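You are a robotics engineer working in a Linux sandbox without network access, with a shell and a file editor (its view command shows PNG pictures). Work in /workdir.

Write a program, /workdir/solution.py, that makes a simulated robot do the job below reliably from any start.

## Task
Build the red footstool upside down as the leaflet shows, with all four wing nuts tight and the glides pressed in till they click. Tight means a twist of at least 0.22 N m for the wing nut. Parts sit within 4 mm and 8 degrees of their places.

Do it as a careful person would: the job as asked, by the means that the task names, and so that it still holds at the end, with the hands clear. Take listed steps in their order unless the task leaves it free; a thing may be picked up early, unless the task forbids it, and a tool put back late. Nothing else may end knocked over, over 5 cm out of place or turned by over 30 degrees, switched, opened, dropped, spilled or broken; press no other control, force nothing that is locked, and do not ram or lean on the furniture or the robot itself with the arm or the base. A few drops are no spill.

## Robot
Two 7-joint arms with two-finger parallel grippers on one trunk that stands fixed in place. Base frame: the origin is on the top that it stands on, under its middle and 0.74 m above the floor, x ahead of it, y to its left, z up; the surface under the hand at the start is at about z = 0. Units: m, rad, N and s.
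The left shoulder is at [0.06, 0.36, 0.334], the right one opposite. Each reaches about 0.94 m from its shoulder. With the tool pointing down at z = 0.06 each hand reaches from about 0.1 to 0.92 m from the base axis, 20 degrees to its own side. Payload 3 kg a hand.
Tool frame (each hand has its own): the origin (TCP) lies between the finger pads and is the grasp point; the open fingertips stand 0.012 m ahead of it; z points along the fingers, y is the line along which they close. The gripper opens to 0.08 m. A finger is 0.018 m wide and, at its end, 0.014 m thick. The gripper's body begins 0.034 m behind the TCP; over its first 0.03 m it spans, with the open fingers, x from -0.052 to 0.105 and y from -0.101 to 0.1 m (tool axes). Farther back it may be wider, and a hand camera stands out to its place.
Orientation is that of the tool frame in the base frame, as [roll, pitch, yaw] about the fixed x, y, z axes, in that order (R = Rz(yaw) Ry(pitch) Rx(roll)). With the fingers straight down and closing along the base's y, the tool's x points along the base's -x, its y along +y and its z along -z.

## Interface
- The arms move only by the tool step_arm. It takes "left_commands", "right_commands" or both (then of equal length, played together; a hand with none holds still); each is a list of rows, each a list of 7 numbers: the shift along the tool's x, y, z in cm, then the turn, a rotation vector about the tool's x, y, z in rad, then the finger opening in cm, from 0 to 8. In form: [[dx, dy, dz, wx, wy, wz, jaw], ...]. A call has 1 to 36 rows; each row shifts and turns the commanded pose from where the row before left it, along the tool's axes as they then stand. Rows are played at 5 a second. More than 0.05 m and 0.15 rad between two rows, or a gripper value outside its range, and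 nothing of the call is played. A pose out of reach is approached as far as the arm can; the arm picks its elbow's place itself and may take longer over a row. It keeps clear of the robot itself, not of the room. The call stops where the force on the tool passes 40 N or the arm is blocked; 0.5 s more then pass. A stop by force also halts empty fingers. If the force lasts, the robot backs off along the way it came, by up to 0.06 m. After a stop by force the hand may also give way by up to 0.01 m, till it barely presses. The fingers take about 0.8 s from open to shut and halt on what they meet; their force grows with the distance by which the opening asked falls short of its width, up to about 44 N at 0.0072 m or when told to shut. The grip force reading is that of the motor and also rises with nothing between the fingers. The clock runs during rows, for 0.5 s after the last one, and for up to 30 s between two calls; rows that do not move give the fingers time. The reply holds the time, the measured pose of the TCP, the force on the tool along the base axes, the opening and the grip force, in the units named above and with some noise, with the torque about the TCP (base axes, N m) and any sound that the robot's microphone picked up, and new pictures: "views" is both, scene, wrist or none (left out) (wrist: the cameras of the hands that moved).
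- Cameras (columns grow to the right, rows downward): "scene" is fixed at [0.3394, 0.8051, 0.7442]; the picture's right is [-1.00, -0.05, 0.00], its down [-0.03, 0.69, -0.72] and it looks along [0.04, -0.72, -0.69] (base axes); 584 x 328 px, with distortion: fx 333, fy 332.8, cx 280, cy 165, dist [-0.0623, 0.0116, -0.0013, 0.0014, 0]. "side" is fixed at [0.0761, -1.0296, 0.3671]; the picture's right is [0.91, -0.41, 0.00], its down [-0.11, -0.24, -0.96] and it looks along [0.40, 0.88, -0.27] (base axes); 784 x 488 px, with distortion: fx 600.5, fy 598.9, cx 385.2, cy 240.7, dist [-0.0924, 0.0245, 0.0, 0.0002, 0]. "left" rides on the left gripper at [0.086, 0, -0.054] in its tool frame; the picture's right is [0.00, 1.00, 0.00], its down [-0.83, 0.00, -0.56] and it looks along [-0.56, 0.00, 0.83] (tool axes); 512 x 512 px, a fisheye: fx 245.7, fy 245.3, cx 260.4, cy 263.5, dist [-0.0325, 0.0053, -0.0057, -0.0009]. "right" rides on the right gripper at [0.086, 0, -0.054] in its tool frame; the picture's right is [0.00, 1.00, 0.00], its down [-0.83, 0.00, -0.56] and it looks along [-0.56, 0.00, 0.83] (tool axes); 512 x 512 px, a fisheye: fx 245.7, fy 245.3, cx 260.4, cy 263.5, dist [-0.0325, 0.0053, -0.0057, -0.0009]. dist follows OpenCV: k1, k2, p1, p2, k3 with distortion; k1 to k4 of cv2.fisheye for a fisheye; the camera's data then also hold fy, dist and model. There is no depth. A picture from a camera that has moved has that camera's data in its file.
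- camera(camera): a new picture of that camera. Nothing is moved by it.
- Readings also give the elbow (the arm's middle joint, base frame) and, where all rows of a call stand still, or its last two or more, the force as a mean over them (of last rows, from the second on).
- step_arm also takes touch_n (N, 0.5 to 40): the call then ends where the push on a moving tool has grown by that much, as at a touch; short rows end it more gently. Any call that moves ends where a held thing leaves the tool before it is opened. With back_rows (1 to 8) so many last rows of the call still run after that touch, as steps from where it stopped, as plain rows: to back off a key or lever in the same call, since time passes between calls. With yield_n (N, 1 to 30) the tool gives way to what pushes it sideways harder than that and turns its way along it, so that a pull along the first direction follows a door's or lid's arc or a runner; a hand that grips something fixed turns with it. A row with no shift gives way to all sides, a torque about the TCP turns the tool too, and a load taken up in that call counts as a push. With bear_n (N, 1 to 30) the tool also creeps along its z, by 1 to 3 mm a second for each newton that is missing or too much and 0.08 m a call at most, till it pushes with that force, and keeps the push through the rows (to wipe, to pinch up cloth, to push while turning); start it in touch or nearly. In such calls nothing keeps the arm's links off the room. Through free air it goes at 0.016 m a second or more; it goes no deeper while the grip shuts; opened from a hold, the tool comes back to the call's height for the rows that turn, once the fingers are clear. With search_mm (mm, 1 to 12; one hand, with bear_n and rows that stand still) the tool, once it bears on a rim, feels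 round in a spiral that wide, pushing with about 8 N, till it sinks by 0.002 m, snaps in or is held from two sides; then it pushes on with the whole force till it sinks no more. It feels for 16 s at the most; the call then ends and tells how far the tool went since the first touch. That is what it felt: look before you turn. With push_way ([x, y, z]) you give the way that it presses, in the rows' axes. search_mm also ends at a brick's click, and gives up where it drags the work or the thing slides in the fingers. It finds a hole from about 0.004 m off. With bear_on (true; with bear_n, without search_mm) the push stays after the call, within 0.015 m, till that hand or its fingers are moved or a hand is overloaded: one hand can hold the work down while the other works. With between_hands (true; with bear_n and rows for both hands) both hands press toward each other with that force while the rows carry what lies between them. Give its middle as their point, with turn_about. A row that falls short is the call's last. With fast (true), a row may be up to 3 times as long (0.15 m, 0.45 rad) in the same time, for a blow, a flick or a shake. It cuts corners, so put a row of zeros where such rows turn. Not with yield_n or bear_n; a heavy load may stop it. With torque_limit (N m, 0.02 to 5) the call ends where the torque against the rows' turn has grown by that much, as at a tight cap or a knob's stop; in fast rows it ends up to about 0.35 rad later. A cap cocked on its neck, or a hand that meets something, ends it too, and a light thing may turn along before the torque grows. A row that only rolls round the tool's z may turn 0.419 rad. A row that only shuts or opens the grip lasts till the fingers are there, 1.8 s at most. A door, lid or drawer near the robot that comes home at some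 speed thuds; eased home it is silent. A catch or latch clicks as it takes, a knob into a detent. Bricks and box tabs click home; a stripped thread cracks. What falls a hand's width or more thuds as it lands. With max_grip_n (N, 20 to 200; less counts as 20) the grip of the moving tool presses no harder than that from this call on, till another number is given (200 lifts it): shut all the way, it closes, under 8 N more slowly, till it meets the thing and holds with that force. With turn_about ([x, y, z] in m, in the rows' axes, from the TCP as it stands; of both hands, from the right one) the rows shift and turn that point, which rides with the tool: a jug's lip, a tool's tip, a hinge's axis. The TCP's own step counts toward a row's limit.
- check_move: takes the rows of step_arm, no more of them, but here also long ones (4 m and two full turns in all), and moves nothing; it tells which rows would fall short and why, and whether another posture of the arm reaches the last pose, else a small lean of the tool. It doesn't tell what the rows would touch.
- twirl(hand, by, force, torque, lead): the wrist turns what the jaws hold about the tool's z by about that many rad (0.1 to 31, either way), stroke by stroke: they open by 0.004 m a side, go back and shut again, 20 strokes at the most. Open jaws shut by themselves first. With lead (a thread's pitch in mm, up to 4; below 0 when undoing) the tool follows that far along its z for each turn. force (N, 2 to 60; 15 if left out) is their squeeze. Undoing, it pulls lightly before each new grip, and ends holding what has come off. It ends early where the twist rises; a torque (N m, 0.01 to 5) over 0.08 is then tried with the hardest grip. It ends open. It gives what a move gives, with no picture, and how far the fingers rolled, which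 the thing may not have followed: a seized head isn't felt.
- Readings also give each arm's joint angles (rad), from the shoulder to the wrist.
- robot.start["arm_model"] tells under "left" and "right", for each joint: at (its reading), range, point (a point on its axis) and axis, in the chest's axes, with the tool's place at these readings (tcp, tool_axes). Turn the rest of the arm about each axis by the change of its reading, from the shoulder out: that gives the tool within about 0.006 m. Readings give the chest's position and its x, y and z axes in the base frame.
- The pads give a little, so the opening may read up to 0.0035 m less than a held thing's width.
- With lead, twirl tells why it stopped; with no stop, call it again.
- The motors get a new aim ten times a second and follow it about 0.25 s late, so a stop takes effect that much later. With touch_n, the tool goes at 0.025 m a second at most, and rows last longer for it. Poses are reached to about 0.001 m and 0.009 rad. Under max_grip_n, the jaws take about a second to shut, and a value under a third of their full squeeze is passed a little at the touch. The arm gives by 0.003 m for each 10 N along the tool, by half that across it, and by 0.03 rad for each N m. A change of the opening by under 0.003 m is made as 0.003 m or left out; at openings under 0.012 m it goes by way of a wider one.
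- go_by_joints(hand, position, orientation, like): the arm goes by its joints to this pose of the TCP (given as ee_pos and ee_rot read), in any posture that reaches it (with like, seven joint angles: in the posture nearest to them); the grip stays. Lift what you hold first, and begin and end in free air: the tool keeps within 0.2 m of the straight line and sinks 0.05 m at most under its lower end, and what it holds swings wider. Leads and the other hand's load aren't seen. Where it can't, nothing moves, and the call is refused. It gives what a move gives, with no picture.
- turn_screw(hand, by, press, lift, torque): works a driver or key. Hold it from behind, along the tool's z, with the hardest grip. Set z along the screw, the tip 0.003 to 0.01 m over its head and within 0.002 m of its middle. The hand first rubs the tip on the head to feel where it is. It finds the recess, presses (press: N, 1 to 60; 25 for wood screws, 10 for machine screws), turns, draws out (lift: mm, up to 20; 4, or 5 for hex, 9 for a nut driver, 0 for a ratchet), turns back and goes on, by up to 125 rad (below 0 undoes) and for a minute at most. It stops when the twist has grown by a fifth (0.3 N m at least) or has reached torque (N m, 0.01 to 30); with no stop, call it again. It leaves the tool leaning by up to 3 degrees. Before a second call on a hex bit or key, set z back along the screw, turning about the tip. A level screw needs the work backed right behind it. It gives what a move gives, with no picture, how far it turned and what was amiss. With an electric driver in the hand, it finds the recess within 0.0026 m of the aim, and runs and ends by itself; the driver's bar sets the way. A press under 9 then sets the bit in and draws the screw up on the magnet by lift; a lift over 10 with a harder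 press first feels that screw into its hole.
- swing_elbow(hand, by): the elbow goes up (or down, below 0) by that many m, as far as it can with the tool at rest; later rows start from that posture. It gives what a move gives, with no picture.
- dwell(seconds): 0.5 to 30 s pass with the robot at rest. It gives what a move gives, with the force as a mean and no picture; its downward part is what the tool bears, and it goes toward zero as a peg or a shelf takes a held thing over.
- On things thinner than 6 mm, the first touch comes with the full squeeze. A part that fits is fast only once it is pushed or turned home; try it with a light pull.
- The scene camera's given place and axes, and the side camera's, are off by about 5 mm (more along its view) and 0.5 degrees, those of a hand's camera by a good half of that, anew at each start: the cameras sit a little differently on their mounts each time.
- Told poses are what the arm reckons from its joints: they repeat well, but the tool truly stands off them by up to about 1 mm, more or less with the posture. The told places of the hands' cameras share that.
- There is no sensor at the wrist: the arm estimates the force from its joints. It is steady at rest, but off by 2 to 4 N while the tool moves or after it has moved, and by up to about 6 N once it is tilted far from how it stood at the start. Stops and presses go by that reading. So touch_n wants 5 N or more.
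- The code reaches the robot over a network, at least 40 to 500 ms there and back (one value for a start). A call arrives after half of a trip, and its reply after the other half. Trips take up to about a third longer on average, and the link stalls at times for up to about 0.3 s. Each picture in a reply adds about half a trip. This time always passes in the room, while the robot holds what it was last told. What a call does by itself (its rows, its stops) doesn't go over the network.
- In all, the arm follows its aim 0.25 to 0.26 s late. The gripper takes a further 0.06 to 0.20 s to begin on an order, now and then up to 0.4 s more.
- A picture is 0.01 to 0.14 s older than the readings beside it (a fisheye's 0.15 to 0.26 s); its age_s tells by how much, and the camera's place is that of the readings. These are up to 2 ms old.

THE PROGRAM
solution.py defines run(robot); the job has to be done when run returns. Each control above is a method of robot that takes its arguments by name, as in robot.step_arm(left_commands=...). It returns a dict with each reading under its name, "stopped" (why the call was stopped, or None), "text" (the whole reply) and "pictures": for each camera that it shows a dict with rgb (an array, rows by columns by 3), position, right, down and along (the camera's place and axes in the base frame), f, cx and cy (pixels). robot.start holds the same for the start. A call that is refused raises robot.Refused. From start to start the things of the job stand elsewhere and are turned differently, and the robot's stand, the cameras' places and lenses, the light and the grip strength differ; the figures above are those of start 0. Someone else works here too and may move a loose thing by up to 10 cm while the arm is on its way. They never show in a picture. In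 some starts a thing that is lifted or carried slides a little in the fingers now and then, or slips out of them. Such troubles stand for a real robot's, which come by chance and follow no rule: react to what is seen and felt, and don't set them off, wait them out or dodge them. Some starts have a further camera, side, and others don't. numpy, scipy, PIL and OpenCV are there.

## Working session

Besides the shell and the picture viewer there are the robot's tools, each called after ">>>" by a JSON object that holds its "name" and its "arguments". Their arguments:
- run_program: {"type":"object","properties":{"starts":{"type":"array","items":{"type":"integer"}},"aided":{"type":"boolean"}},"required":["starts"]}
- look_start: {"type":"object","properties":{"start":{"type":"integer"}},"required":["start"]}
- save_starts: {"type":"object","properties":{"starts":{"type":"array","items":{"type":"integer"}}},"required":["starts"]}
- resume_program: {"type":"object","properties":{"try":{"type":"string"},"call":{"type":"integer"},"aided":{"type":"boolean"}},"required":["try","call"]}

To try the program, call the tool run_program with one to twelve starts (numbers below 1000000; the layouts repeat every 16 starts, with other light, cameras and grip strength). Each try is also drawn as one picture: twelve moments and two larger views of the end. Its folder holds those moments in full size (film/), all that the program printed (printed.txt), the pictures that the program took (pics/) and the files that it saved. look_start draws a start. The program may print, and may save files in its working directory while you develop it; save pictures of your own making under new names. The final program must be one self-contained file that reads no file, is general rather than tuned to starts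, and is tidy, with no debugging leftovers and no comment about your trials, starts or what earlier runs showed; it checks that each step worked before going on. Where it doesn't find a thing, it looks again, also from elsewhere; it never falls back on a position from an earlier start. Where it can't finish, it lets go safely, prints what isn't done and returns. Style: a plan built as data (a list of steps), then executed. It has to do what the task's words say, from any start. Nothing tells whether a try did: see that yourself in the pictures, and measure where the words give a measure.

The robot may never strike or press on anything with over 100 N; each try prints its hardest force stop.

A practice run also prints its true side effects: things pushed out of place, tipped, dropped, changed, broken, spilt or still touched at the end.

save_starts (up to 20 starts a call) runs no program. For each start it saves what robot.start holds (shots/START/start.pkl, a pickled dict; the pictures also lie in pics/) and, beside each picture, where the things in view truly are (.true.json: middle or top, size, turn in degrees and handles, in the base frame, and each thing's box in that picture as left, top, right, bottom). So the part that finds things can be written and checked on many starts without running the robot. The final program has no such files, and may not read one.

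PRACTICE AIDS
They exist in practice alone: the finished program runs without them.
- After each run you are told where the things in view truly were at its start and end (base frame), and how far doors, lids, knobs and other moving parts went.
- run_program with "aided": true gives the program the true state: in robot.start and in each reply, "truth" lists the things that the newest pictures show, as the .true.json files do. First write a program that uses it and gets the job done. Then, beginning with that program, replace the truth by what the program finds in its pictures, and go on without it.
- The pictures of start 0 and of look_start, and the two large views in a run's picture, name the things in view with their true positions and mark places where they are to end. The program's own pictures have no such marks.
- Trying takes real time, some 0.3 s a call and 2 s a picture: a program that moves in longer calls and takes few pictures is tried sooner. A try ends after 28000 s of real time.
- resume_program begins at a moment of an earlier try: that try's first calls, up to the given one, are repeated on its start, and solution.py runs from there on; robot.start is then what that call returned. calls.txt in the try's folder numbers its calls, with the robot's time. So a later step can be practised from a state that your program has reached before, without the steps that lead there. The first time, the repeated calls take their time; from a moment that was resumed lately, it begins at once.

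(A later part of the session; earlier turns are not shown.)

```bash
cd /workdir && cat src/85_nuts.py src/90_plan.py
```

```text
# ---------------------------------------------------------------- work with an empty hand: the wing nuts and the glides

TIGHT = 0.36       # N m as the arm reckons it, well above what is asked for
CLUTCH = 27        # N; jaws that shut on the wings with this force stall at about AMPLE
AMPLE = 0.46       # N m at which a stroke ends
STIFFNESS = 0.008  # N m for each degree that a nut turns once it bears
WRIST_GIVE = 0.03  # rad for each N m
# Ways to take the wings, above the hub or on it: the tool's height (mm) and pitch, and how far the wings lag behind
# the jaws when these are shut and may lag when they are open (degrees).
BITES = [(24.3, 0, 0, 54), (18, 0, 27, 54), (19, 10, 25, 51), (19, -10, 25, 51), (20, 20, 23, 45), (21, 30, 21, 39)]


class Chore(NamedTuple):
    cost: float
    opening: float
    poses: list


def orbit(centre, yaw, pitch):
    """Twelve tool poses that take the shut fingertips clockwise round an upright axis, while the hand sways above them."""
    level, out = hand_down(centre, yaw), []
    for way in apply(turned(Z, 15 * DEG), ring(12)):
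        aside = np.sign(way) * (0.009, 0.014, 0) + 0.0098 * way
        out.append(level @ pose(aside, np.cross(Z, aside) / 0.16) @ turned(Y, pitch) @ pose(-0.012 * Z))
    return out


def cranks(foot):
    return [Chore(abs(pitch) / 30, 0, orbit(foot + Z * (0.011 + abs(pitch) * 1e-4), yaw * DEG, pitch * DEG))
            for yaw in range(0, 360, 6) for pitch in (0, 10, 20, -15)]


def strokes(foot, wings, twist):
    """Turns of the hand that drive the wings on from this twist: the jaws shut on them from ahead, and then sweep on."""
    out = []
    for (height, pitch, lag, most), ahead, half, sweep in itertools.product(BITES, range(6, 79, 3), (0, 180), (0, 12, 24, 36)):
        by_tips = ahead > most
        shut = 0 if by_tips else ahead - lag
        if shut + sweep > 4 and twist + shut * STIFFNESS < AMPLE + 0.2 and not (by_tips and pitch):
            poses = [hand_down(foot + Z * height * MM, wings + (half - ahead - k) * DEG, pitch * DEG) for k in range(0, sweep + 1, 12)]
            short = max(0, AMPLE + 0.05 - twist - (shut + sweep) * STIFFNESS)
            cost = abs(pitch) / 60 + ramp(np.abs(ahead - 30), 15, 30) + 7 * short + by_tips * (2 + ahead / 40)
            out.append(Chore(cost, 0.042, poses))
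    return out


def presses(head):
    """Poses in which the lowest edge of the shut fingertips lies on a point."""
    return [Chore(abs(pitch) / 25, 0, [hand_down(head, yaw * DEG, pitch * DEG) @ at(7 * np.sign(pitch), 0, -12)])
            for yaw in range(0, 360, 15) for pitch in (0, 15, -15, 30, -30, 45)]


class Fitter(Builder):
    """Tightens and presses home what has been set in."""

    def prepare(self, chores, seat):
        """Picks a cheap chore that a hand has room for, and brings that hand above its first pose."""
        rooms, but, best = {arm: self.room(arm) for arm in self.arms}, [self.built[seat]], (np.inf,)
        low = [b for b in self.bodies if b.shape is not LEG]
        for chore in sorted(chores, key=lambda c: c.cost):
            if chore.cost + 0.3 > best[0]:
                break
            solids, first, room = hand_solids(chore.opening), chore.poses[0], rooms[self.active]
            if any(room.around_tool(T, solids, but) < 0.003 for T in chore.poses[::-1]):
                continue
            from_legs = min(room.around_tool(T, solids, low) for T in chore.poses)
            cost = chore.cost + 3 * max(0, 1 - from_legs / 0.012) ** 2 + room.shaft(first, seat.high, solids, but)
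            for arm, room in rooms.items() if cost < best[0] else ():
                strain, q = room.posture(first, seat.high, solids, arm.q)
                total = cost + strain + 0.4 * (arm is not self.active) + sum(np.less(gap(first, T), (0.05, 0.3)).all() for T in self.mishaps)
                if total < best[0]:
                    way, miss = arm.chain.follow(q, [raised(first, seat.high / 2)] + chore.poses)
                    if miss < 0.001 and arm.chain.slack(way).min() > 0.04 and room.around_arm(way, solids).min() > 0.002:
                        best = total, arm, chore, q
        if len(best) == 1:
            raise Trouble(f'no hand has room at the {seat.shape.name}')
        _, arm, chore, q = best
        arm.fingers(chore.opening)
        self.travel(arm, q)
        return arm, chore

    def foot(self, seat):
        """Where a wing nut stands once it is tight."""
        return apply(self.target(seat), Z * (CAUGHT + CLEAT_FOOT + CLEAT_RISE - LOW_STUD) * MM)

    def see_nut(self, seat, views):
        """Fits how far a wing nut is on its stud, and how its wings stand."""
        nut = self.built[seat]
        others, T = [b for b in self.things if b is not nut], self.target(seat)
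        T = raised(T, np.clip(nut.T[2, 3], self.foot(seat)[2], T[2, 3]) - T[2, 3])
        seen = max((fit(Body(NUT, T @ turned(Z, a * DEG)), views, others, leeway((0.6, 0.6, 2), (0.5, 0.5, 8)))
                    for a in range(0, 180, 20)), key=lambda b: b.score)
        nut.T, nut.score = seen.T, seen.score

    def close_in(self, arm, seat, poses, foot):
        """Comes down close over poses that were planned for a nut's foot, and gives them for where that is now."""
        views = [self.look(arm)]
        self.see_base(seat, views[0])
        arm.reach(raised(pose(self.foot(seat) - foot) @ poses[0], arm.aim[2, 3] - poses[0][2, 3]))
        arm.feel(raised(pose(self.foot(seat) - foot) @ poses[0], 0.04))
        views.append(self.look(arm))
        self.see_base(seat, views[1])
        self.see_nut(seat, views)
        return [pose(self.foot(seat) - foot) @ T for T in poses]

    def draw_back(self, arm, seat):
        """Withdraws from a wing nut, and looks at it on the way."""
        arm.reach(raised(arm.aim, 0.055), 0.05)
        views = [self.look(arm)]
        arm.rise()
        views.append(self.look(arm))
        self.see_top(views)
        self.see_nut(seat, views)

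    def spin_down(self, seat):
        """Spins a wing nut down its stud with the fingertips, till it stalls twice at one place."""
        foot = self.foot(seat)
        arm, chore = self.prepare(cranks(foot), seat)
        poses = self.close_in(arm, seat, chore.poses, foot)
        ways = unit(np.array([apply(T, 0.012 * Z) for T in poses]) - self.foot(seat))
        k, stalls = np.abs(ways @ self.built[seat].T[:3, 0]).argmin(), 0
        arm.feel(raised(poses[k], 0.03))
        arm.feel(poses[k])
        for _ in range(10):
            stopped = arm.play([poses[(k + j) % 12] for j in range(1, 5 if stalls else 37)], touch_n=10)['stopped']
            k, stalls = np.argmin([gap(T, arm.aim)[0] for T in poses]) - bool(stopped), stalls + 1 if stopped else 0
            if stopped:
                arm.move(poses[k], 0.03)
            if stalls == 2:
                self.built[seat].T[2, 3] = self.foot(seat)[2]
                return self.draw_back(arm, seat)
        raise Trouble('the wing nut does not come down')

    @staticmethod
    def twist(arm, T, count):
        """The torque about the upright at this pose, from so many readings of the torque and of how far the wrist gives."""
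        readings = []
        for _ in range(count):
            arm.play([T] * 3)
            readings += [arm.torque[2], rotvec(arm.T @ inv(T))[2] / WRIST_GIVE]
        return np.mean(readings)

    def stroke(self, seat, before):
        """Turns a wing nut on by its wings, till it is tight or there is no more room; gives the twist that it took."""
        foot = self.foot(seat)
        arm, chore = self.prepare(strokes(foot, yaw_of(self.built[seat].T), before), seat)
        poses = self.close_in(arm, seat, chore.poses, foot)
        wings = yaw_of(self.built[seat].T)
        arm.feel(poses[0])
        idle, twists = self.twist(arm, poses[0], 2), [0]
        arm.fingers(0, CLUTCH)
        for T in poses[:1] + [between(A, B, s) for A, B in zip(poses, poses[1:]) for s in (1 / 3, 2 / 3, 1)]:
            twists.append(self.twist(arm, T, 1) - idle)
            stalled = (0.0055 if T[2, 3] > foot[2] + 0.023 else 0.016) < arm.width < 0.022
            if np.mean(twists[-2:]) > AMPLE or (stalled and twists[-1] > 0.25):
                break
        loaded = self.twist(arm, T, 3)
        arm.fingers(chore.opening)
        twist = loaded - self.twist(arm, T, 3)
        self.draw_back(arm, seat)
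        if wrap(wings - yaw_of(self.built[seat].T) - 60 * DEG, np.pi) < -57 * DEG:
            self.mishaps.append(poses[0])
        return twist + 0.12 * stalled

    def tighten(self, seats):
        seat, twist = seats[0], 0
        for attempt in range(9):
            if attempt % 3 == 0 and twist < 0.1:
                self.spin_down(seat)
            twist = self.stroke(seat, max(twist, 0.05))
            if twist > TIGHT:
                return seat
        raise Trouble('the wing nut does not get tight')

    def press(self, seats):
        """Presses a glide home with the shut fingertips, unless it has clicked already."""
        seat = seats[0]
        if seat not in self.clicked:
            head = apply(self.target(seat), Z * GLIDE_TOP * MM)
            arm, chore = self.prepare(presses(head), seat)
            self.see_base(seat, self.look(arm))
            goal, clicks = pose(apply(self.target(seat), Z * GLIDE_TOP * MM) - head) @ chore.poses[0], arm.clicks
            arm.feel(raised(goal, 0.01))
            arm.move(raised(goal, -0.016), 0.006, touch_n=30)
            arm.rise()
            if arm.clicks == clicks:
                raise Trouble('the glide did not click')
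        return seat


# ---------------------------------------------------------------- the plan

class Step(NamedTuple):
    """Its action does the work at one of the targets that are left, checks it, and gives that target."""
    words: str
    action: object
    targets: list


PLAN = [
    Step('find the top and the parts', Fitter.lay_out, [TOP]),
    Step('set the legs into the sockets, slots inward', Fitter.set_in, LEG_SEATS),
    Step('slide the long rails into the slots', Fitter.set_in, LONG_RAIL_SEATS),
    Step('slide the notched rails into the slots, notch up', Fitter.set_in, NOTCHED_RAIL_SEATS),
    Step('lay the long cleat over its studs', Fitter.set_in, LONG_CLEAT_SEATS),
    Step('lay the short cleat over its studs', Fitter.set_in, SHORT_CLEAT_SEATS),
    Step('start the wing nuts on the studs', Fitter.set_in, NUT_SEATS),
    Step('tighten the wing nuts', Fitter.tighten, NUT_SEATS),
    Step('set the glides into the legs', Fitter.set_in, GLIDE_SEATS),
    Step('press the glides till they click', Fitter.press, GLIDE_SEATS),
]
LAST_STEP = Step('take the hands clear', Fitter.stand_back, [PARKED])
PATIENCE = 8  # how much trouble one step may meet


def carry_out(shop, step):
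    """Does a step, with a new start after each trouble; tells whether it is done."""
    left = list(step.targets)
    for _ in range(len(left) + PATIENCE):
        try:
            if shop.upset:
                shop.recover()
            done = step.action(shop, left)
            left = [target for target in left if target is not done]
        except Trouble as trouble:
            print(f'{step.words}: {trouble}')
            shop.upset = True
        if not left:
            return True
    return False


def run(robot):
    shop = Fitter(robot)
    undone = list(itertools.dropwhile(lambda step: carry_out(shop, step), PLAN))
    if not carry_out(shop, LAST_STEP):
        undone.append(LAST_STEP)
    print('Not done: ' + '; '.join(step.words for step in undone) if undone else 'The footstool is built.')
```

```bash
cd /workdir && cat src/45_find.py
```

```text
# ---------------------------------------------------------------- finding things

class Hull:
    """For each cell of a region, how well it has a colour in all the views that show it."""

    def __init__(self, views, colour, known, region, pitch=0.003, strict=1.2):
        self.low, self.pitch = np.array(region[0]), pitch
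        blocks = np.ceil((np.array(region[1]) - self.low) / pitch / 4).astype(int)
        masks, depths = [self.verdicts(v, colour, pitch) for v in views], [v.depths(known) for v in views]

        def poll(cells, judge, leave):
            votes = np.zeros((len(cells), 2))
            for view, mask, depth in zip(views, masks, depths):
                alive = np.flatnonzero(votes[:, 1] < leave)
                points = self.low + cells[alive] * pitch
                pixels, far = view.project(points), norm(points - view.T[:3, 3])
                column, row = (pixels // 4).astype(int).clip(0, len(depth) - 1).T
                votes[alive] += (far < depth[row, column] + 0.008)[:, None] * judge(view, mask, pixels, far)
            return votes[:, 0] * (votes[:, 1] < leave), votes[:, 1]

        def nearby(view, mask, pixels, far):
            away = cv2.distanceTransform(np.uint8(mask[..., 1] > 0.5), cv2.DIST_L2, 3)
            near = view.read(pixels, away) * far < 3.2 * pitch * view.focus[0]
            return np.stack([near, ~near], 1)

        cells = np.indices(blocks).reshape(3, -1).T * 4
        cells = cells[poll(cells + 1.5, nearby, 1.5)[0] >= min(2, len(views))]
        cells = (cells[:, None] + np.indices((4, 4, 4)).reshape(3, -1).T).reshape(-1, 3)
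        hits, misses = poll(cells, lambda view, mask, pixels, far: view.read(pixels, mask), 2.5 / strict)
        value = np.exp(-strict * misses) * ramp(hits, 0.6 if len(views) > 1 else 0, min(1.8, len(views)))
        self.grid = np.zeros(blocks * 4 + 2, np.uint8)
        self.grid[tuple(cells.T + 1)] = value * 255
        self.points = self.low + cells[value > 0.3] * pitch
        for body in known:
            self.clear(body)

    @staticmethod
    def verdicts(view, colour, pitch):
        """How far each pixel speaks for the colour and how far against it; glare speaks for nothing."""
        like, light = likeness(colour, view.tones), view.tones[..., 0]
        if colour == 'white' and pitch < 0.005:
            like *= ramp(light * 100 / cv2.medianBlur(np.uint8((light * 100).clip(1, 255)), 61), 1.08, 1.2)
        glare = ramp(light, 1.25, 1.4) * (colour in ('wood', 'brass'))
        return np.float32(np.stack([like, (1 - like) * (1 - glare)], -1))

    def cells(self, points):
        cells = ((points - self.low) / self.pitch + 1.5).astype(np.int32)
        return tuple(cells[..., k].clip(0, self.grid.shape[k] - 1) for k in range(3))

    def clear(self, body, margin=0.003):
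        near = np.flatnonzero(norm(self.points - body.middle) < body.shape.radius + margin)
        near = near[body.shape.solids.distance(apply(inv(body.T), self.points[near])) < margin]
        self.grid[self.cells(self.points[near])] = 0
        self.points = np.delete(self.points, near, 0)

    def match(self, turns, places, points):
        return self.grid[self.cells(np.einsum('nij,mj->nmi', turns, points, optimize=True) + places[:, None])].mean(1) / 255

    def propose(self, shape, probes, rests, rng, count=40000):
        """Poses at which the shape fills the hull best, one for each place; rests None allows any turn and height."""
        inside, outside = (p - shape.middle for p in probes)
        if rests is None:
            points, turns = self.points, Rotation.random(count, rng).as_matrix()
        else:
            points, rest = self.points, np.array(rests)[rng.integers(len(rests), size=count)]
            turns = (spin(rng.uniform(0, 2 * np.pi, count)) @ rest)[:, :3, :3]
            heights = rest[:, 2, :3] @ shape.middle + rest[:, 2, 3]
            levels = np.unique((heights + turns[:, 2] @ inside[0]).round(3))
            points = points[np.abs(points[:, 2:] - levels).min(1) < 1.5 * self.pitch]
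        if not len(points):
            return []
        places = points[rng.integers(len(points), size=count)] - turns @ inside[0]
        loose = np.ones(6) if rests is None else np.array([1, 1, 0, 0, 0, 1])
        if rests is not None:
            places[:, 2] = heights
        keep = np.argsort(0.5 * self.match(turns, places, outside[:8]) - self.match(turns, places, inside[:12]))[:2500]
        turns, places = turns[keep], places[keep]
        for spread in (0.006, 0.004, 0.003, 0.002, 0.001, 0):
            worth = self.match(turns, places, inside) - 0.7 * self.match(turns, places, outside)
            order, best = np.argsort(-worth), []
            while len(order) and len(best) < 10:
                near = norm(places[order] - places[order[0]]) < 0.02
                best.append(order[near][:4 if spread else 1])
                order = order[~near]
            best = np.concatenate(best)
            steps = rng.normal(size=(len(best), 30, 6)) * loose * spread * (np.arange(30) > 0)[:, None]
            turns, places, worth = turns[best], places[best], worth[best]
            if spread:
                turns = Rotation.from_rotvec(steps[..., 3:].reshape(-1, 3) / shape.radius).as_matrix() @ np.repeat(turns, 30, 0)
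                places = (places[:, None] + steps[..., :3]).reshape(-1, 3)
        return [pose(place, rotvec(turn)) @ pose(-shape.middle) for turn, place in zip(turns[worth > 0.25], places[worth > 0.25])]


def spread_out(points, count):
    """So many of the points, the first near their middle and each next as far from the others as can be."""
    chosen, far = [], -norm(points - points.mean(0))
    for k in range(count):
        chosen.append(points[far.argmax()])
        far = np.minimum(far if k else np.inf, norm(points - chosen[-1]))
    return np.array(chosen)


def probes_of(shape):
    """Points that have the shape's colour, and points next to them that have not."""
    if shape is TOP:
        return [spread_out(np.array([e.point for e in outline(rectangle(x, y), FELT)]), 50) for x, y in ((283, 213), (255, 184))]
    if shape is LEAFLET:
        rims = [np.array([e.point for e in outline(rectangle(240 + d, 420 + d, 120), 0) if e.point[0] < 0.2]) for d in (-16, 30)]
        return [spread_out(apply(turned(Y, -60 * DEG), rim), 50) for rim in rims]
    if shape is GLIDE:
        return [np.concatenate([ring(count) * r + Z * z for count, r, z in rings]) * MM
                for rings in (((1, 0, 16), (6, 9, 19), (6, 9, 12), (5, 5, 20), (5, 6, 12)), ((12, 17, 16), (6, 9, 30), (6, 9, 2)))]
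    inside, outside = shape.cloud - shape.normals * 0.0017, shape.cloud + shape.normals * 0.006
    return spread_out(inside[shape.solids.distance(inside) < -0.001], 50), spread_out(outside[shape.solids.distance(outside) > 0.005], 80)


def resting(shape, axis, angle):
    T = turned(axis, angle * DEG)
    return raised(T, -apply(T, shape.cloud)[:, 2].min())


UPRIGHT, ROUND = np.eye(4), range(0, 360, 30)
RESTS = {shape: [UPRIGHT] + [resting(shape, X, angle) for angle in angles] for shape, angles in (
    (LONG_RAIL, (90, -90, 180)), (NOTCHED_RAIL, (90, -90, 180)), (LONG_CLEAT, (90, -90)), (SHORT_CLEAT, (90, -90)), (NUT, (85, -85)))}
RESTS[GLIDE] = [UPRIGHT] + [resting(GLIDE, Y, angle) for angle in (50, 90, 180)]
STOCK = {TOP: 1, LEAFLET: 1, PLATE: 1, LEG: 4, LONG_RAIL: 2, BAR: 1, LONG_CLEAT: 1, SHORT_CLEAT: 1, NOTCHED_RAIL: 2, NUT: 4, GLIDE: 4}
PROBES = {shape: probes_of(shape) for shape in STOCK}
ON_TABLE, ANYHOW = leeway((3, 3, 0.1), (0.05, 0.05, 3)), leeway(3, 4)


def laid(shape, rest, place, yaw):
    """The pose of a thing that rests so on the table, with its middle over a place."""
    return pose((*place[:2], 0), Z * yaw * DEG) @ pose(apply(rest, shape.middle) * (-1, -1, 0)) @ rest


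def on_table(body):
    """Whether the body lies on the table in one of its usual resting poses."""
    level = twins(body)[0][2]
    return any(np.abs((level - rest[2]) * (1, 1, 1, 10)).max() < 0.012 for rest in RESTS.get(body.shape, [UPRIGHT]))


def twins(body):
    """The poses that show the body just as it is."""
    if body.shape is GLIDE:
        level = body.T @ turned(Z, np.arctan2(-body.T[2, 1], -body.T[2, 0]))
        return [level @ turned(Z, a * DEG) for a in ROUND]
    if body.shape in (LONG_CLEAT, SHORT_CLEAT):
        return sorted([body.T, body.T @ at(z=CLEAT_TOP) @ turned(X, np.pi)], key=lambda T: -T[2, 2])
    return [body.T]


def overlap(a, b):
    """The share of one body's surface that lies well inside the other."""
    if norm(a.middle - b.middle) > a.shape.radius + b.shape.radius:
        return 0.0
    return max((q.shape.solids.distance(apply(inv(q.T) @ p.T, (p.shape.cloud - 0.002 * p.shape.normals)[::5])) < 0).mean()
               for p, q in ((a, b), (b, a)))


def slot_shades(leg, views, others):
    """For each side of a leg's block, how much darker its middle is than its flanks, and how well that is seen."""
    shades, weights = np.zeros((2, 4))
    points = np.array([(BLOCK / 2 + 0.7, y, z) for y in (0, -12, 12) for z in np.linspace(SLOT_FOOT + 8, BLOCK_TOP - 5, 8)]) * MM
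    for k, view in itertools.product(range(4), views):
        T = leg.T @ turned(Z, k * np.pi / 2)
        spots = apply(T, points)
        facing = unit(view.T[:3, 3] - spots[4]) @ T[:3, 0]
        if facing > 0.15:
            seen = view.shows(spots, [b for b in others if b is not leg] + [leg], -3e-4).reshape(3, -1).all(0)
            light = np.log(view.read(view.project(spots))[:, 0] + 0.05).reshape(3, -1)[:, seen]
            weight = facing * 0.3 / norm(view.T[:3, 3] - spots[4]) / 8
            shades[k] += weight * (light[1:].min(0) - light[0]).clip(-0.2, 0.5).sum()
            weights[k] += weight * seen.sum()
    return shades / np.maximum(weights, 1e-6), weights


def turn_to_slots(leg, views, others, bias=0.0):
    """Turns a leg's model so that its slots lie where the dark stripes are, with a bias to stay; tells how sure that is."""
    shades, weights = slot_shades(leg, views, others)
    evidence = (shades - 0.1).clip(-0.1, 0.1) / 0.1 * weights
    pairs = evidence + np.roll(evidence, -1) + (bias, 0, 0, 0)
    leg.T = leg.T @ turned(Z, pairs.argmax() * np.pi / 2)
    return np.diff(np.sort(pairs))[-1]


def tumbled(body, views, others):
    """The body; or, where a small part on the table matches clearly better in another resting pose, that one."""
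    shape = body.shape
    if shape not in (NUT, GLIDE) or body.middle[2] > 0.03 or body.score > 0.6:
        return body
    trials = [fit(Body(shape, laid(shape, rest, body.middle, yaw)), views, others, leeway((3, 3, 0.1), (0.05, 0.05, 10)))
              for rest in RESTS[shape] for yaw in ((0,) if shape is GLIDE and abs(rest[2, 2]) > 0.99 else ROUND)]
    return max([body] + trials, key=lambda b: b.score + 0.12 * (b is body))


def settle(body, views, others, free):
    """Fits a newly found body, also turned over in the ways that leave its bulk the same."""
    fit(body, views, others, free)
    if body.shape is LEG:
        turn_to_slots(body, views, others)
        return fit(body, views, others, free, coarse=False)
    if body.shape in (LONG_RAIL, NOTCHED_RAIL) and free is ANYHOW:
        twin = Body(body.shape, body.T @ at(z=RAIL_TOP) @ turned(X, np.pi))
        return max(body, fit(twin, views, others, free, coarse=False), key=lambda b: b.score)
    return body


def table_ends(views):
    """The y at which the grey table ends on the right and on the left."""
    ys = np.arange(-0.9, 0.9, 0.01)
    spots = np.stack(np.meshgrid(np.arange(0.05, 0.6, 0.02), ys, [0]), -1).reshape(-1, 3)
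    grey, shown = np.zeros((2, len(ys)))
    for view in views:
        seen = view.shows(spots)
        grey += (seen * likeness('grey', view.read(view.project(spots)))).reshape(len(ys), -1).sum(1)
        shown += seen.reshape(len(ys), -1).sum(1)
    beyond = ndimage.median_filter(grey / (shown + 1), 5) < 0.25
    return max(ys[beyond & (ys < -0.4)], default=-0.9), min(ys[beyond & (ys > 0.4)], default=0.9)


def discover(shapes, views, bodies, fixed, region, rng, least):
    """Looks in the views for those things of these shapes that the bodies lack and adds them; gives the doubtful rest."""
    def lacking(shape):
        return STOCK[shape] - sum(b.shape is shape for b in bodies)

    def candidates(shape, rests):
        poses = hull.propose(shape, PROBES[shape], rests, rng)
        poses = [T for T in poses if all(np.greater(gap(T, R), (0.005, 0.15)).any() for R in tried)][:lacking(shape) + 1]
        tried.extend(poses)
        return [settle(Body(shape, T), views, bodies + fixed, ANYHOW if rests is None else ON_TABLE) for T in poses]

    def admit(body, score):
        if lacking(body.shape) and all(overlap(body, b) < 0.15 for b in bodies):
            (bodies if body.score > score else doubtful).append(body)
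        return body in bodies

    doubtful = []
    for colour in dict.fromkeys(shape.colour for shape in shapes):
        kinds = [shape for shape in shapes if shape.colour == colour and lacking(shape)]
        large = TOP in kinds or LEAFLET in kinds
        hull = kinds and Hull(views, colour, bodies + fixed, region, *((0.005, 0.4) if large else ()))
        for upright, shape in itertools.product((True,) if large else (True, False), kinds):
            tried = []
            for _ in range(STOCK[shape] + 1):
                modes = [[UPRIGHT]] if upright else [[rest] for rest in RESTS.get(shape, [UPRIGHT])] + [None]
                found = [body for rests in modes * (lacking(shape) > 0) for body in candidates(shape, rests)]
                for body in sorted(found, key=lambda b: -b.score - 0.06 * on_table(b)):
                    if admit(body, least + 0.15 * (upright and not large)):
                        hull.clear(body)
    ranked, doubtful, chances = sorted(doubtful, key=lambda b: -b.score), [], []
    for body in ranked:
        rivals = [b for b in chances if b.shape is body.shape]
        if len(rivals) < 3 * lacking(body.shape) and all(overlap(body, b) < 0.15 for b in bodies + rivals):
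            chances.append(body)
            admit(tumbled(body, views, bodies + fixed), least)
    return [b for b in doubtful if lacking(b.shape) and all(overlap(b, other) < 0.15 for other in bodies)]
```

```bash
cd /workdir && cat dev/harness.py dev/t_plan.py dev/both.sh dev/ed.py dev/tail.py
```

```text
# ======== dev harness
import pickle, time, io, traceback
np.set_printoptions(precision=2, suppress=True, linewidth=200)
LOGF = open('log.txt', 'w', buffering=1)
def SAY(*a): print(*a, file=LOGF)
def NOTE(what, body, before, axes=None):
    s = strayed(body, before); R = (before if axes is None else axes)[:3, :3]
    SAY(f'  {what} {body.shape.name} score {body.score:.2f} at', body.T[:3, 3] / MM, f'yaw {yaw_of(body.T) / DEG:.1f} tilt {np.arccos(body.T[2, 2].clip(-1, 1)) / DEG:.1f} moved', s[:3] @ R / MM, s[3:] @ R / DEG)
LIMIT, MAX_TROUBLES, TROUBLES = 2700, 9, [0]
class Abort(Exception): pass
class Spy:
    def __init__(s, robot, calls=0): s.r, s.start, s.Refused, s.calls, s.last = robot, robot.start, robot.Refused, calls, robot.start
    @staticmethod
    def peak(): import resource; return resource.getrusage(resource.RUSAGE_SELF).ru_maxrss // 1024
    def __getattr__(s, name):
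        def call(**k):
            s.calls += 1
            if s.last.get('time', 0) > LIMIT or TROUBLES[0] > MAX_TROUBLES: raise Abort('dev cap')
            hand = k.get('hand') or ('left' if 'left_commands' in k else 'right')
            opts = {a: (len(b) if a.endswith('commands') else b) for a, b in k.items() if a not in ('position', 'orientation', 'like', 'hand') and b != 'none' and b != 200}
            try: r = getattr(s.r, name)(**k)
            except s.r.Refused as e:
                SAY(f'#{s.calls} {name} REFUSED', e, np.array(s.last[hand + '_joint angles']), np.array(k.get('like', 0))); raise
            if hand + '_ee_pos' in r:
                s.last = r
                if 'like' in k and np.abs(np.array(r[hand + '_joint angles']) - k['like'])[[1, 3, 5]].max() > 0.08: SAY('  OTHER POSTURE', np.array(r[hand + '_joint angles']), np.array(k['like']))
                extra = [l for l in r['text'].split('\n') if l and not l.startswith(('time', 'left_', 'right_', 'chest', 'left joints allow', 'right joints allow', 'stopped'))]
                SAY(f'#{s.calls} t{r["time"]:.1f} {hand[0]} {name[:7]}', ' '.join(f'{a[:5]}={b}' for a, b in opts.items()), 'p', np.array(r[hand + '_ee_pos']) / MM, 'F', np.array(r[hand + '_contact_force']).round(1), 'M', np.array(r[hand + '_ft_torque']),
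                    f'w{r[hand + "_gripper_width"] / MM:.1f} g{r[hand + "_grip_force"]}', (r['stopped'] or '').split('; the commanded')[0].replace('the force on the tool changed by as much as was asked', 'TOUCH'), ' | '.join(extra)[:400])
            return r
        return call
SHAPES = {k: v for k, v in globals().items() if isinstance(v, Shape)}
SHAPES.update({f'{k}{i}': s for k, v in list(globals().items()) if k.endswith('_SEATS') for i, s in enumerate(v)})
def save(shop, name, extra=None):
    ids = {id(v): k for k, v in SHAPES.items()}; spy = shop.arms[0].robot
    class P(pickle.Pickler):
        def persistent_id(s, o):
            if o is spy: return 'robot'
            if isinstance(o, type) and o.__module__ == Body.__module__: return 'class ' + o.__name__
            return ids.get(id(o))
    with open(f'{name}.pkl', 'wb') as f: P(f).dump((spy.calls, shop, extra))
    SAY(f'== saved {name} at call {spy.calls}, cpu {time.process_time():.0f} t{spy.last.get("time", 0):.0f} mem {Spy.peak()}')
def restore(robot, path):
    spy = Spy(robot)
    class U(pickle.Unpickler):
        def persistent_load(s, k): return spy if k == 'robot' else globals()[k[6:]] if k.startswith('class ') else SHAPES[k]
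    spy.calls, shop, extra = U(open(path, 'rb')).load()
    for arm in shop.arms:
        if arm.hand + '_ee_pos' in robot.start: arm.note(robot.start)
        vars(arm).setdefault('trail', []); arm.chain.centres = BALL_CENTRE * np.where(BALL_LINK[:, None] % 2, (1, 1, arm.chain.sign[0]), (1, arm.chain.sign[0], 1))
    return shop, extra
_look = Workplace.look
def look_and_keep(self, arm, *a, **k):
    view = _look(self, arm, *a, **k); view.call = arm.robot.calls
    tones, view.tones = view.tones, None
    keep = copy.copy(view); keep.lens = copy.deepcopy(view.lens); view.tones = tones
    pickle.dump(({k: v for k, v in vars(keep).items() if k not in ('lens', 'hand')}, keep.lens.shift, keep.lens.gains, arm.width, arm.hand, [(b.shape.name, b.T, b is arm.held, b in self.built.values()) for b in self.bodies]), open(f'v{view.call}.pkl', 'wb'))
    return view
Workplace.look = look_and_keep
def wrap_method(cls, name, fn):
    old = getattr(cls, name)
    setattr(cls, name, lambda self, *a, **k: fn(old, self, *a, **k))
def _refit(old, self, body, views, *lee):
    seen = old(self, body, views, *lee)
    NOTE('held' if body is self.active.held else 'refit', seen, body.T, self.active.T if body is self.active.held else None); return seen
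wrap_method(Workplace, 'refit', _refit)
def describe(m):
    g, s = m.grasp.T, m.goal.site
    return f"{m.arm.hand[0]}{m.cost:.1f} x{g[0,3]*1000:.0f} z{g[2,3]*1000:.0f} p{np.degrees(np.arctan2(g[2,0],-g[2,2])):.0f} w{m.grasp.width*1000:.0f}" + (f' d{s.drop*1000:.0f}' if s.drop else '') + (' from ' + str((m.start.site.T[:3, 3] / MM).round()) if m.start else ' held') + ('' if s.seat else f' SPOT tilt{np.degrees(np.arccos(s.T[2,2].clip(-1,1))):.0f}') + ' to ' + str((s.T[:3, 3] / MM).round())
def _choose(old, self, seats):
    t = time.process_time(); m = old(self, seats); SAY(f'-- choose {seats[0].shape.name}: {describe(m)} ({time.process_time() - t:.1f}s)'); return m
wrap_method(Builder, 'choose', _choose)
def _prepare(old, self, chores, seat):
    t = time.process_time(); arm, c = old(self, chores, seat); T = inv(self.top.T) @ c.poses[0]
    SAY(f'-- prepare {arm.hand[0]}{c.cost:.1f} y{np.degrees(np.arctan2(-T[1,1],T[0,1])):.0f} p{np.degrees(np.arcsin(T[2,0])):.0f} n{len(c.poses)} h{(c.poses[0][2,3] - self.target(seat)[2,3]) * 1000 + 6:.0f} ({time.process_time() - t:.1f}s)'); return arm, c
wrap_method(Fitter, 'prepare', _prepare)
def _see_nut(old, self, seat, views):
    before = self.built[seat].T
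    try: return old(self, seat, views)
    finally: NOTE('nut', self.built[seat], before)
wrap_method(Fitter, 'see_nut', _see_nut)
def _search(old, self, shapes, views, region, *a):
    known = list(self.bodies); old(self, shapes, views, region, *a)
    for b in self.bodies:
        if b not in known: NOTE('found', b, b.T)
    SAY('  hints', [(h.shape.name, (h.middle / MM).round().tolist(), round(h.score, 2)) for h in self.hints][:6])
wrap_method(Workplace, 'search', _search)
def _review(old, self, place, *a): SAY('-- review', place / MM); return old(self, place, *a)
wrap_method(Workplace, 'review', _review)
_trouble = Trouble.__init__
def _told(self, *a): _trouble(self, *a); TROUBLES[0] += 1; SAY('!! TROUBLE', *a, '<', ' '.join(f.name for f in traceback.extract_stack()[-6:-1]))
Trouble.__init__ = _told
def _turn_to_slots(leg, views, others, bias=0.0, old=turn_to_slots):
    before = leg.T; sure = old(leg, views, others, bias); SAY(f'  slots sure {sure:.2f} turned {gap(before, leg.T)[1] / DEG:.0f} bias {bias} at', leg.middle / MM); return sure
turn_to_slots = _turn_to_slots
def dev_run(robot, resume=None, stop=None):
    """resume: checkpoint path; stop: index of the last plan step"""
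    try:
        shop, (first, left) = restore(robot, resume) if resume else (Fitter(Spy(robot)), (0, None))
        for k, step in list(enumerate(PLAN + [LAST_STEP]))[first:None if stop is None else stop + 1]:
            def action(shop, left, k=k, step=step):
                done = getattr(Fitter, step.action.__name__ if step.action.__name__ != '<lambda>' else step.action.name)(shop, left)
                rest = [i for i, t in enumerate(step.targets) if any(t is l for l in left) and t is not done]
                save(shop, f's{k}_{len(step.targets) - len(rest)}', (k, rest) if rest else (k + 1, None)); return done
            targets = [step.targets[i] for i in left] if k == first and left else step.targets
            if not carry_out(shop, Step(step.words, action, targets)):
                print('FAILED', step.words); save(shop, 'failed', (k, None)); carry_out(shop, LAST_STEP); return
        print('DONE', Spy.peak())
    except Abort: print('ABORTED in', step.words); save(shop, 'failed', (k, None))
    except Exception:
        SAY(traceback.format_exc()); print('CRASH', traceback.format_exc()[-600:])
def _see_held(old, self, arm, view, *a, **k):
    before = arm.held.T; old(self, arm, view, *a, **k); s = strayed(arm.held, before)
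    if norm(s[:3]) > 0.002 or norm(s[3:]) > 0.035: SAY('  SLID', s[:3] @ arm.T[:3, :3] / MM, s[3:] @ arm.T[:3, :3] / DEG)
wrap_method(Builder, 'see_held', _see_held)
def _wiggle(old, self, arm, goal, seat, stage):
    ok = old(self, arm, goal, seat, stage)
    SAY(f'  wiggle {stage / MM:.1f} {ok} ends', apply(inv(self.target(seat)) @ twins(arm.held)[0], np.outer((-1, 1), X * seat.shape.cloud[:, 0].max())).ravel() / MM); return ok
wrap_method(Builder, 'wiggle_in', _wiggle)
def _stroke(old, self, seat, before):
    w = yaw_of(self.built[seat].T); r = old(self, seat, before)
    SAY(f'-- stroke from {before:.2f} to {r:.2f}, wings advanced {wrap(w - yaw_of(self.built[seat].T) - 1, np.pi) / DEG + 57.3:.0f}'); return r
wrap_method(Fitter, 'stroke', _stroke)
def _twist(arm, T, count):
    readings = []
    for _ in range(count):
        arm.play([T] * 3); readings.append([arm.torque[2], rotvec(arm.T @ inv(T))[2] / WRIST_GIVE])
    SAY('  twist', count, np.mean(readings, 0), f'w{arm.width / MM:.1f}'); return np.mean(readings)
Fitter.twist = staticmethod(_twist)
def _see_top(old, self, views):
    before = self.top.T; r = old(self, views); s = strayed(self.top, before)
    SAY(f'  top {r} at', self.top.T[:3, 3] / MM, 'moved', s[:3] / MM, f'{s[5] / DEG:.1f}'); return r
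wrap_method(Workplace, 'see_top', _see_top)
import sys; sys.path.insert(0,'/workdir/dev')
from dv import *
BYNAME={s.name:s for s in STOCK}
class FakeRobot:
    def __init__(s,n): s.start=pickle.load(open(f'/workdir/shots/{n%16}/start.pkl','rb'))
def swing(arm,q,room=None):
    arm.q=q; arm.T=arm.aim=arm.chain.frames(q)[7]; arm.swings=getattr(arm,'swings',0)+1
    if arm.held: arm.held.T=arm.T@arm.in_hand
    return True
def fingers(arm,o): arm.opening=o; arm.width=o
Arm.swing=swing; Arm.fingers=fingers
def shop_of(n):
    shop=Fitter(FakeRobot(n))
    shop.bodies=[Body(BYNAME[k],T,s) for k,T,s in pickle.load(open(f'/workdir/data/found{n}.pkl','rb'))]
    shop.fixed[2:]=[Body(NEXT_TABLE, pose((0, y + 0.22 * np.sign(y), 0))) for y in (-0.72,0.72)]
    for a in shop.arms: a.swing(PARKED)
    return shop
def describe(m):
    g=m.grasp.T; s=m.goal.site
    return f"{m.arm.hand[0]}{m.cost:.1f} x{g[0,3]*1000:.0f} z{g[2,3]*1000:.0f} p{np.degrees(np.arctan2(g[2,0],-g[2,2])):.0f}"+(f' d{s.drop*1000:.0f}' if s.drop else '')+('' if s.seat else f' SPOT tilt{np.degrees(np.arccos(s.T[2,2].clip(-1,1))):.0f} z{s.T[2,3]*1000:.0f}')
def do(shop,m):
    arm,b=m.arm,m.start.site.body; b.T=m.start.site.T
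    arm.fingers(m.grasp.width+SPARE); shop.travel(arm,m.start.posture)
    arm.fingers(m.grasp.width); arm.held,arm.in_hand=b,inv(m.grasp.T); b.T=arm.T@arm.in_hand
    try: shop.travel(arm,m.goal.posture)
    finally:
        arm.held=None; b.T=m.goal.site.T; arm.fingers(m.grasp.width+LET_GO)
        if m.goal.site.seat: shop.built[m.goal.site.seat]=b
def fill(shop,seats,force=True):
    out=[]
    for _ in range(len(seats)+4):
        free=[s for s in seats if s not in shop.built]
        if not free: break
        try:
            m=shop.choose(free); out.append(describe(m)); do(shop,m)
        except Trouble as e:
            loose=shop.loose(seats[0].shape)
            out.append(f'!!{e} {[b.T[:3,3].round(2).tolist() for b in loose]}')
            if free[0] not in shop.built:
                b=loose[0] if loose else Body(seats[0].shape,np.eye(4)); b.T=shop.target(free[0]); shop.built[free[0]]=b
                if not loose: shop.bodies.append(b)
    return out
def chore(shop,chores,seat):
    try:
        arm,c=shop.prepare(chores,seat); T=inv(shop.top.T)@c.poses[0]
        return f'{arm.hand[0]}{c.cost:.1f} y{np.degrees(np.arctan2(-T[1,1],T[0,1])):.0f} p{np.degrees(np.arcsin(T[2,0])):.0f} n{len(c.poses)}'
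    except Trouble as e: return f'!!{e}'
if __name__=='__main__':
  for n in map(int,sys.argv[1:]):
    shop=shop_of(n); print('layout',n)
    for step in PLAN[1:]:
        t=time.time()
        if step.action is Fitter.set_in: out=fill(shop,step.targets)
        elif step.action is Fitter.tighten:
            out=[]
            for s in step.targets:
                foot=shop.foot(s); out.append(chore(shop,cranks(foot),s)); shop.built[s].T[2,3]=foot[2]
                out.append(chore(shop,strokes(foot,shop.rng.uniform(0,3.14),0.1),s))
        else: out=[chore(shop,presses(apply(shop.target(s),Z*GLIDE_TOP*MM)),s) for s in step.targets]
        print(f'  {step.targets[0].shape.name} {time.time()-t:.0f}s:',' | '.join(out),flush=True)
#!/bin/bash
# both.sh script.py : runs it on the 16 layouts in two halves
cd /workdir/dev; export OMP_NUM_THREADS=1
timeout ${T:-570} python3 $1 0 1 2 3 4 5 6 7 > /tmp/a.txt 2>&1 & timeout ${T:-570} python3 $1 8 9 10 11 12 13 14 15 > /tmp/b.txt 2>&1; wait; cat /tmp/a.txt /tmp/b.txt
def sub(path, old, new, count=1):
    path = '/workdir/' + path
    s = open(path).read()
    assert s.count(old) >= 1, (path, old)
    open(path, 'w').write(s.replace(old, new, count))
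def span(path, first, last, new):
    """replace from the start of `first` up to (not including) `last` (None: the end)"""
    path = '/workdir/' + path
    s = open(path).read(); a = s.index(first); b = len(s) if last is None else s.index(last, a + 1)
    open(path, 'w').write(s[:a] + new + s[b:])

def run(robot):
    dev_run(robot)
```

```bash
cd /workdir && cp -r src src_old_1500 && cat dev/tw.py | head -30 && cd dev && python3 tw.py 034_start32 034_start34 034_start36 034_start37 034_start41 2>&1 | cut -c1-230 | head -70
```

```text
import sys,re,glob
for run in sys.argv[1:]:
    print('==',run); out=''
    for l in open(glob.glob(f'/workdir/runs/{run}*/log.txt')[0]):
        if l.startswith('-- prepare'): out=' '.join(l.split()[2:7])+' '
        elif l.startswith('  twist'):
            m=re.match(r'\s+twist (\d) \[\s*(\S+)\s+(\S+)\s*\] w(\S+)',l); n,a,b,w=m.groups()
            out+=f"{'' if n=='1' else '*'}{float(a)*100:.0f}/{float(b)*100:.0f}"+(f'w{float(w):.0f} ' if float(w)<40 else ' ')
        elif l.startswith('  nut'):
            m=re.search(r'score (\S+) at \[(.*?)\] yaw (\S+)',l); out+=f"[{m[1][1:]} z{float(m[2].split()[2]):.0f} {float(m[3])%180:.0f}] "
        elif l.startswith('-- stroke'): print(out,'=>',l.split()[5][:-1]); out=''
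        elif l.startswith('== saved s7'): print()
== 034_start32
r0.7 y-87 p-0 n1 h24 [.54 z117 132] *-8/9 2/5w3 *3/5w3 *-4/5 [.45 z117 89]  => 0.03
r3.5 y-82 p0 n1 h24 [.46 z117 89] *4/-1 17/5w3 *13/5w3 *9/5 [.46 z117 83]  => 0.02
r0.6 y-28 p0 n2 h24 [.54 z117 84] *2/-6 11/21w8 18/10w8 21/-1w9 29/-1w9 *11/-1w9 *4/-11 [.53 z116 60]  => 0.20
r0.0 y-25 p-0 n2 h24 [.47 z116 62] *17/-13 62/44w14 *67/53w12 *16/-8 [.56 z116 53]  => 0.68

r2.2 y93 p-0 n1 h24 [.46 z116 103] *14/-8 28/15w3 *27/13w3 *10/8 [.48 z117 87]  => 0.10
r3.1 y98 p-0 n1 h24 [.47 z117 87] *-7/3 9/33w3 *6/29w3 *-12/-4 [.49 z117 82]  => 0.25
r0.6 y148 p10 n2 h19 [.47 z116 81] *17/4 67/69w19 *66/-27w19 *17/-25 [.44 z116 68]  => 0.36
r0.0 y156 p-0 n2 h18 [.48 z116 71] *-11/2 48/72w20 *46/76w19 *-14/-8 [.46 z116 64]  => 0.84

l3.2 y-6 p30 n2 h21 [.24 z128 20] *31/2 30/2w14 24/10w14 19/16w14 20/-3w14 *20/-10w14 *18/-10 [.33 z128 10]  => 0.01
l0.6 y-141 p10 n4 h19 [.44 z128 10] *23/-6 29/25w14 32/19w14 24/32w14 32/36w14 44/24w14 39/35w14 36/18w14 48/37w14 40/44w14 52/50w14 *41/32w14 *5/22 [.53 z129 132]  => 0.23
l0.0 y-119 p0 n3 h24 [.53 z129 132] *29/-7 65/47w6 *65/55w5 *7/-0 [.54 z129 125]  => 0.69

l1.9 y-40 p0 n1 h24 [.52 z129 61] *29/-10 46/20w3 *40/20w3 *29/-10 [.55 z130 40]  => 0.20
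l1.1 y174 p30 n2 h21 [.47 z129 40] *22/-4 64/48w14 69/52w15 *50/45w14 *11/14 [.47 z129 27]  => 0.35
l0.9 y-176 p30 n1 h21 [.40 z129 29] *40/-3 80/54w15 *71/43w14 *17/45 [.44 z129 22]  => 0.26
l1.7 y174 p30 n2 h21 [.45 z129 22] *21/0 -3/-3w14 10/3w14 44/30w14 73/65w14 *50/48w14 *2/15 [.44 z129 19]  => 0.41

== 034_start34
r0.0 y172 p0 n3 h24 [.62 z117 149] *-4/11 15/11w3 49/41w3 43/33w4 37/39w4 41/52w5 40/51w5 45/41w6 *41/39w5 *1/4 [.56 z117 89]  => 0.49

l2.4 y-87 p0 n1 h24 [.48 z116 16] *-10/-8 6/9w3 *4/5w3 *-9/2 [.53 z116 3]  => 0.08
l3.3 y-82 p0 n1 h24 [.50 z116 2] *-3/13 25/13w3 *17/5w3 *0/3 [.48 z116 177]  => 0.10
l0.6 y151 p-0 n1 h24 [.60 z116 178] *-4/-12 33/5w18 *33/5w17 *-15/11 [.62 z116 165]  => 0.33
l0.2 y158 p-0 n2 h18 [.62 z116 165] *-3/-1 52/52w19 *52/59w18 *-10/-8 [.65 z116 156]  => 0.77

l0.0 y91 p0 n3 h24 [.60 z129 42] *-11/10 40/43w5 49/59w5 *45/59w5 *-5/2 [.57 z129 7]  => 0.54

l0.0 y-79 p0 n4 h24 [.53 z129 13] *-14/-6 1/14w3 16/37w3 16/29w3 18/49w3 28/41w3 35/54w3 *26/42w3 *-10/7 [.56 z129 155]  => 0.36
l0.1 y137 p-0 n1 h24 [.51 z128 154] *-13/-1 30/66w8 *32/62w6 *-17/-11 [.51 z129 149]  => 0.73

== 034_start36
l2.2 y-157 p-0 n1 h24 [.49 z116 170] *-9/-4 -2/13w3 *-1/13w3 *-6/13 [.51 z116 155]  => 0.03
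l3.5 y-152 p0 n1 h24 [.53 z116 155] *1/8 10/-5w3 *11/-5w3 *2/-5 [.49 z116 150]  => 0.04
l0.6 y-98 p0 n2 h24 [.50 z116 149] *2/5 38/39w11 *35/34w10 *-10/5 [.47 z117 118]  => 0.49

l7.0 y-95 p0 n2 h18 [.54 z115 153] *14/-8 30/22w20 33/34w19 *32/34w19 *10/21 [.52 z115 129]  => 0.30
l0.0 y-93 p0 n1 h24 [.51 z115 130] *18/-3 55/60w10 *52/57w10 *9/-3 [.42 z115 110]  => 0.63

l2.4 y-5 p30 n2 h21 [.28 z127 35] *5/14 12/14w14 16/16w14 8/24w14 5/28w14 *0/25w14 *-9/-5 [.31 z128 13]  => 0.19
l0.6 y-144 p10 n3 h19 [.38 z128 14] *-4/-10 34/40w14 49/38w14 *39/26w14 *18/-5 [.39 z127 167]  => 0.26
l0.0 y-139 p0 n2 h24 [.34 z128 167] *-4/6 41/59w10 *36/52w10 *-3/-11 [.37 z128 157]  => 0.63

l0.0 y42 p-0 n4 h24 [.50 z127 170] *10/13 53/57w4 62/49w4 59/62w4 *58/58w4 *-2/-1 [.53 z127 130]  => 0.59

== 034_start37
r0.6 y-33 p10 n4 h19 [.62 z116 82] *26/1 34/36w14 26/26w14 45/33w14 43/48w14 57/30w14 59/42w14 75/59w14 82/72w14 *73/50w14 *21/-2 [.66 z116 36]  => 0.52

r1.0 y93 p0 n1 h24 [.64 z116 124] *16/2 60/35w4 *54/35w4 *18/5 [.67 z115 88]  => 0.33
r1.5 y98 p-0 n1 h24 [.64 z115 90] *12/7 47/37w4 *49/37w3 *8/7 [.65 z116 84]  => 0.36
r0.6 y147 p10 n1 h19 [.55 z116 84] *21/-12 47/-39w21 *43/-45w20 *13/-57 [.53 z116 80]  => 0.33
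r0.6 y150 p10 n1 h19 [.53 z116 78] *23/3 80/60w24 *78/68w22 *10/67 [.57 z117 74]  => 0.35
r0.4 y156 p0 n1 h18 [.56 z116 72] *6/4 72/80w23 *68/71w22 *-2/10 [.58 z116 68]  => 0.66

r0.0 y95 p-0 n4 h24 [.70 z128 107] *17/2 19/-1w3 13/8w3 14/17w3 32/10w3 38/13w3 29/22w3 53/28w3 41/28w3 34/24w3 43/30w3 *29/18w3 *11/13 [.61 z129 47]  => 0.11
r2.7 y138 p0 n1 h24 [.58 z128 46] *34/10 56/46w3 *48/34w3 *29/-0 [.61 z128 40]  => 0.27
r0.8 y1 p20 n1 h20 [.59 z128 40] *35/-2 57/43w19 *47/43w18 *24/36 [.54 z129 36]  => 0.28
r0.9 y3 p20 n1 h20 [.59 z129 35] *46/14 73/44w18 *64/38w18 *36/33 [.58 z129 30]  => 0.28
r1.1 y6 p30 n1 h21 [.55 z129 30] *40/2 86/74w18 *73/56w17 *28/49 [.56 z129 27]  => 0.39

r0.6 y40 p10 n4 h19 [.65 z128 6] *35/17 50/41w14 48/57w14 43/61w14 48/51w14 63/63w14 73/64w14 75/80w14 *66/60w14 *21/51 [.67 z128 143]  => 0.27
r0.0 y48 p0 n3 h24 [.67 z128 143] *38/-5 84/41w7 *97/68w6 *38/11 [.70 z129 141]  => 0.70

== 034_start41
r7.0 y85 p-0 n2 h24 [.67 z116 156] *-15/-1 15/13w3 37/29w3 1/28w3 25/37w3 *14/25w3 *0/-6 [.63 z116 85]  => 0.23
r0.6 y-28 p-0 n1 h24 [.57 z116 86] *-10/-3 34/60w19 *30/-2w8 *3/-20 [.57 z116 73]  => 0.35
r0.2 y-26 p10 n2 h19 [.56 z116 71] *-7/20 63/88w18 *59/79w16 *-17/21 [.59 z116 62]  => 0.79
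```

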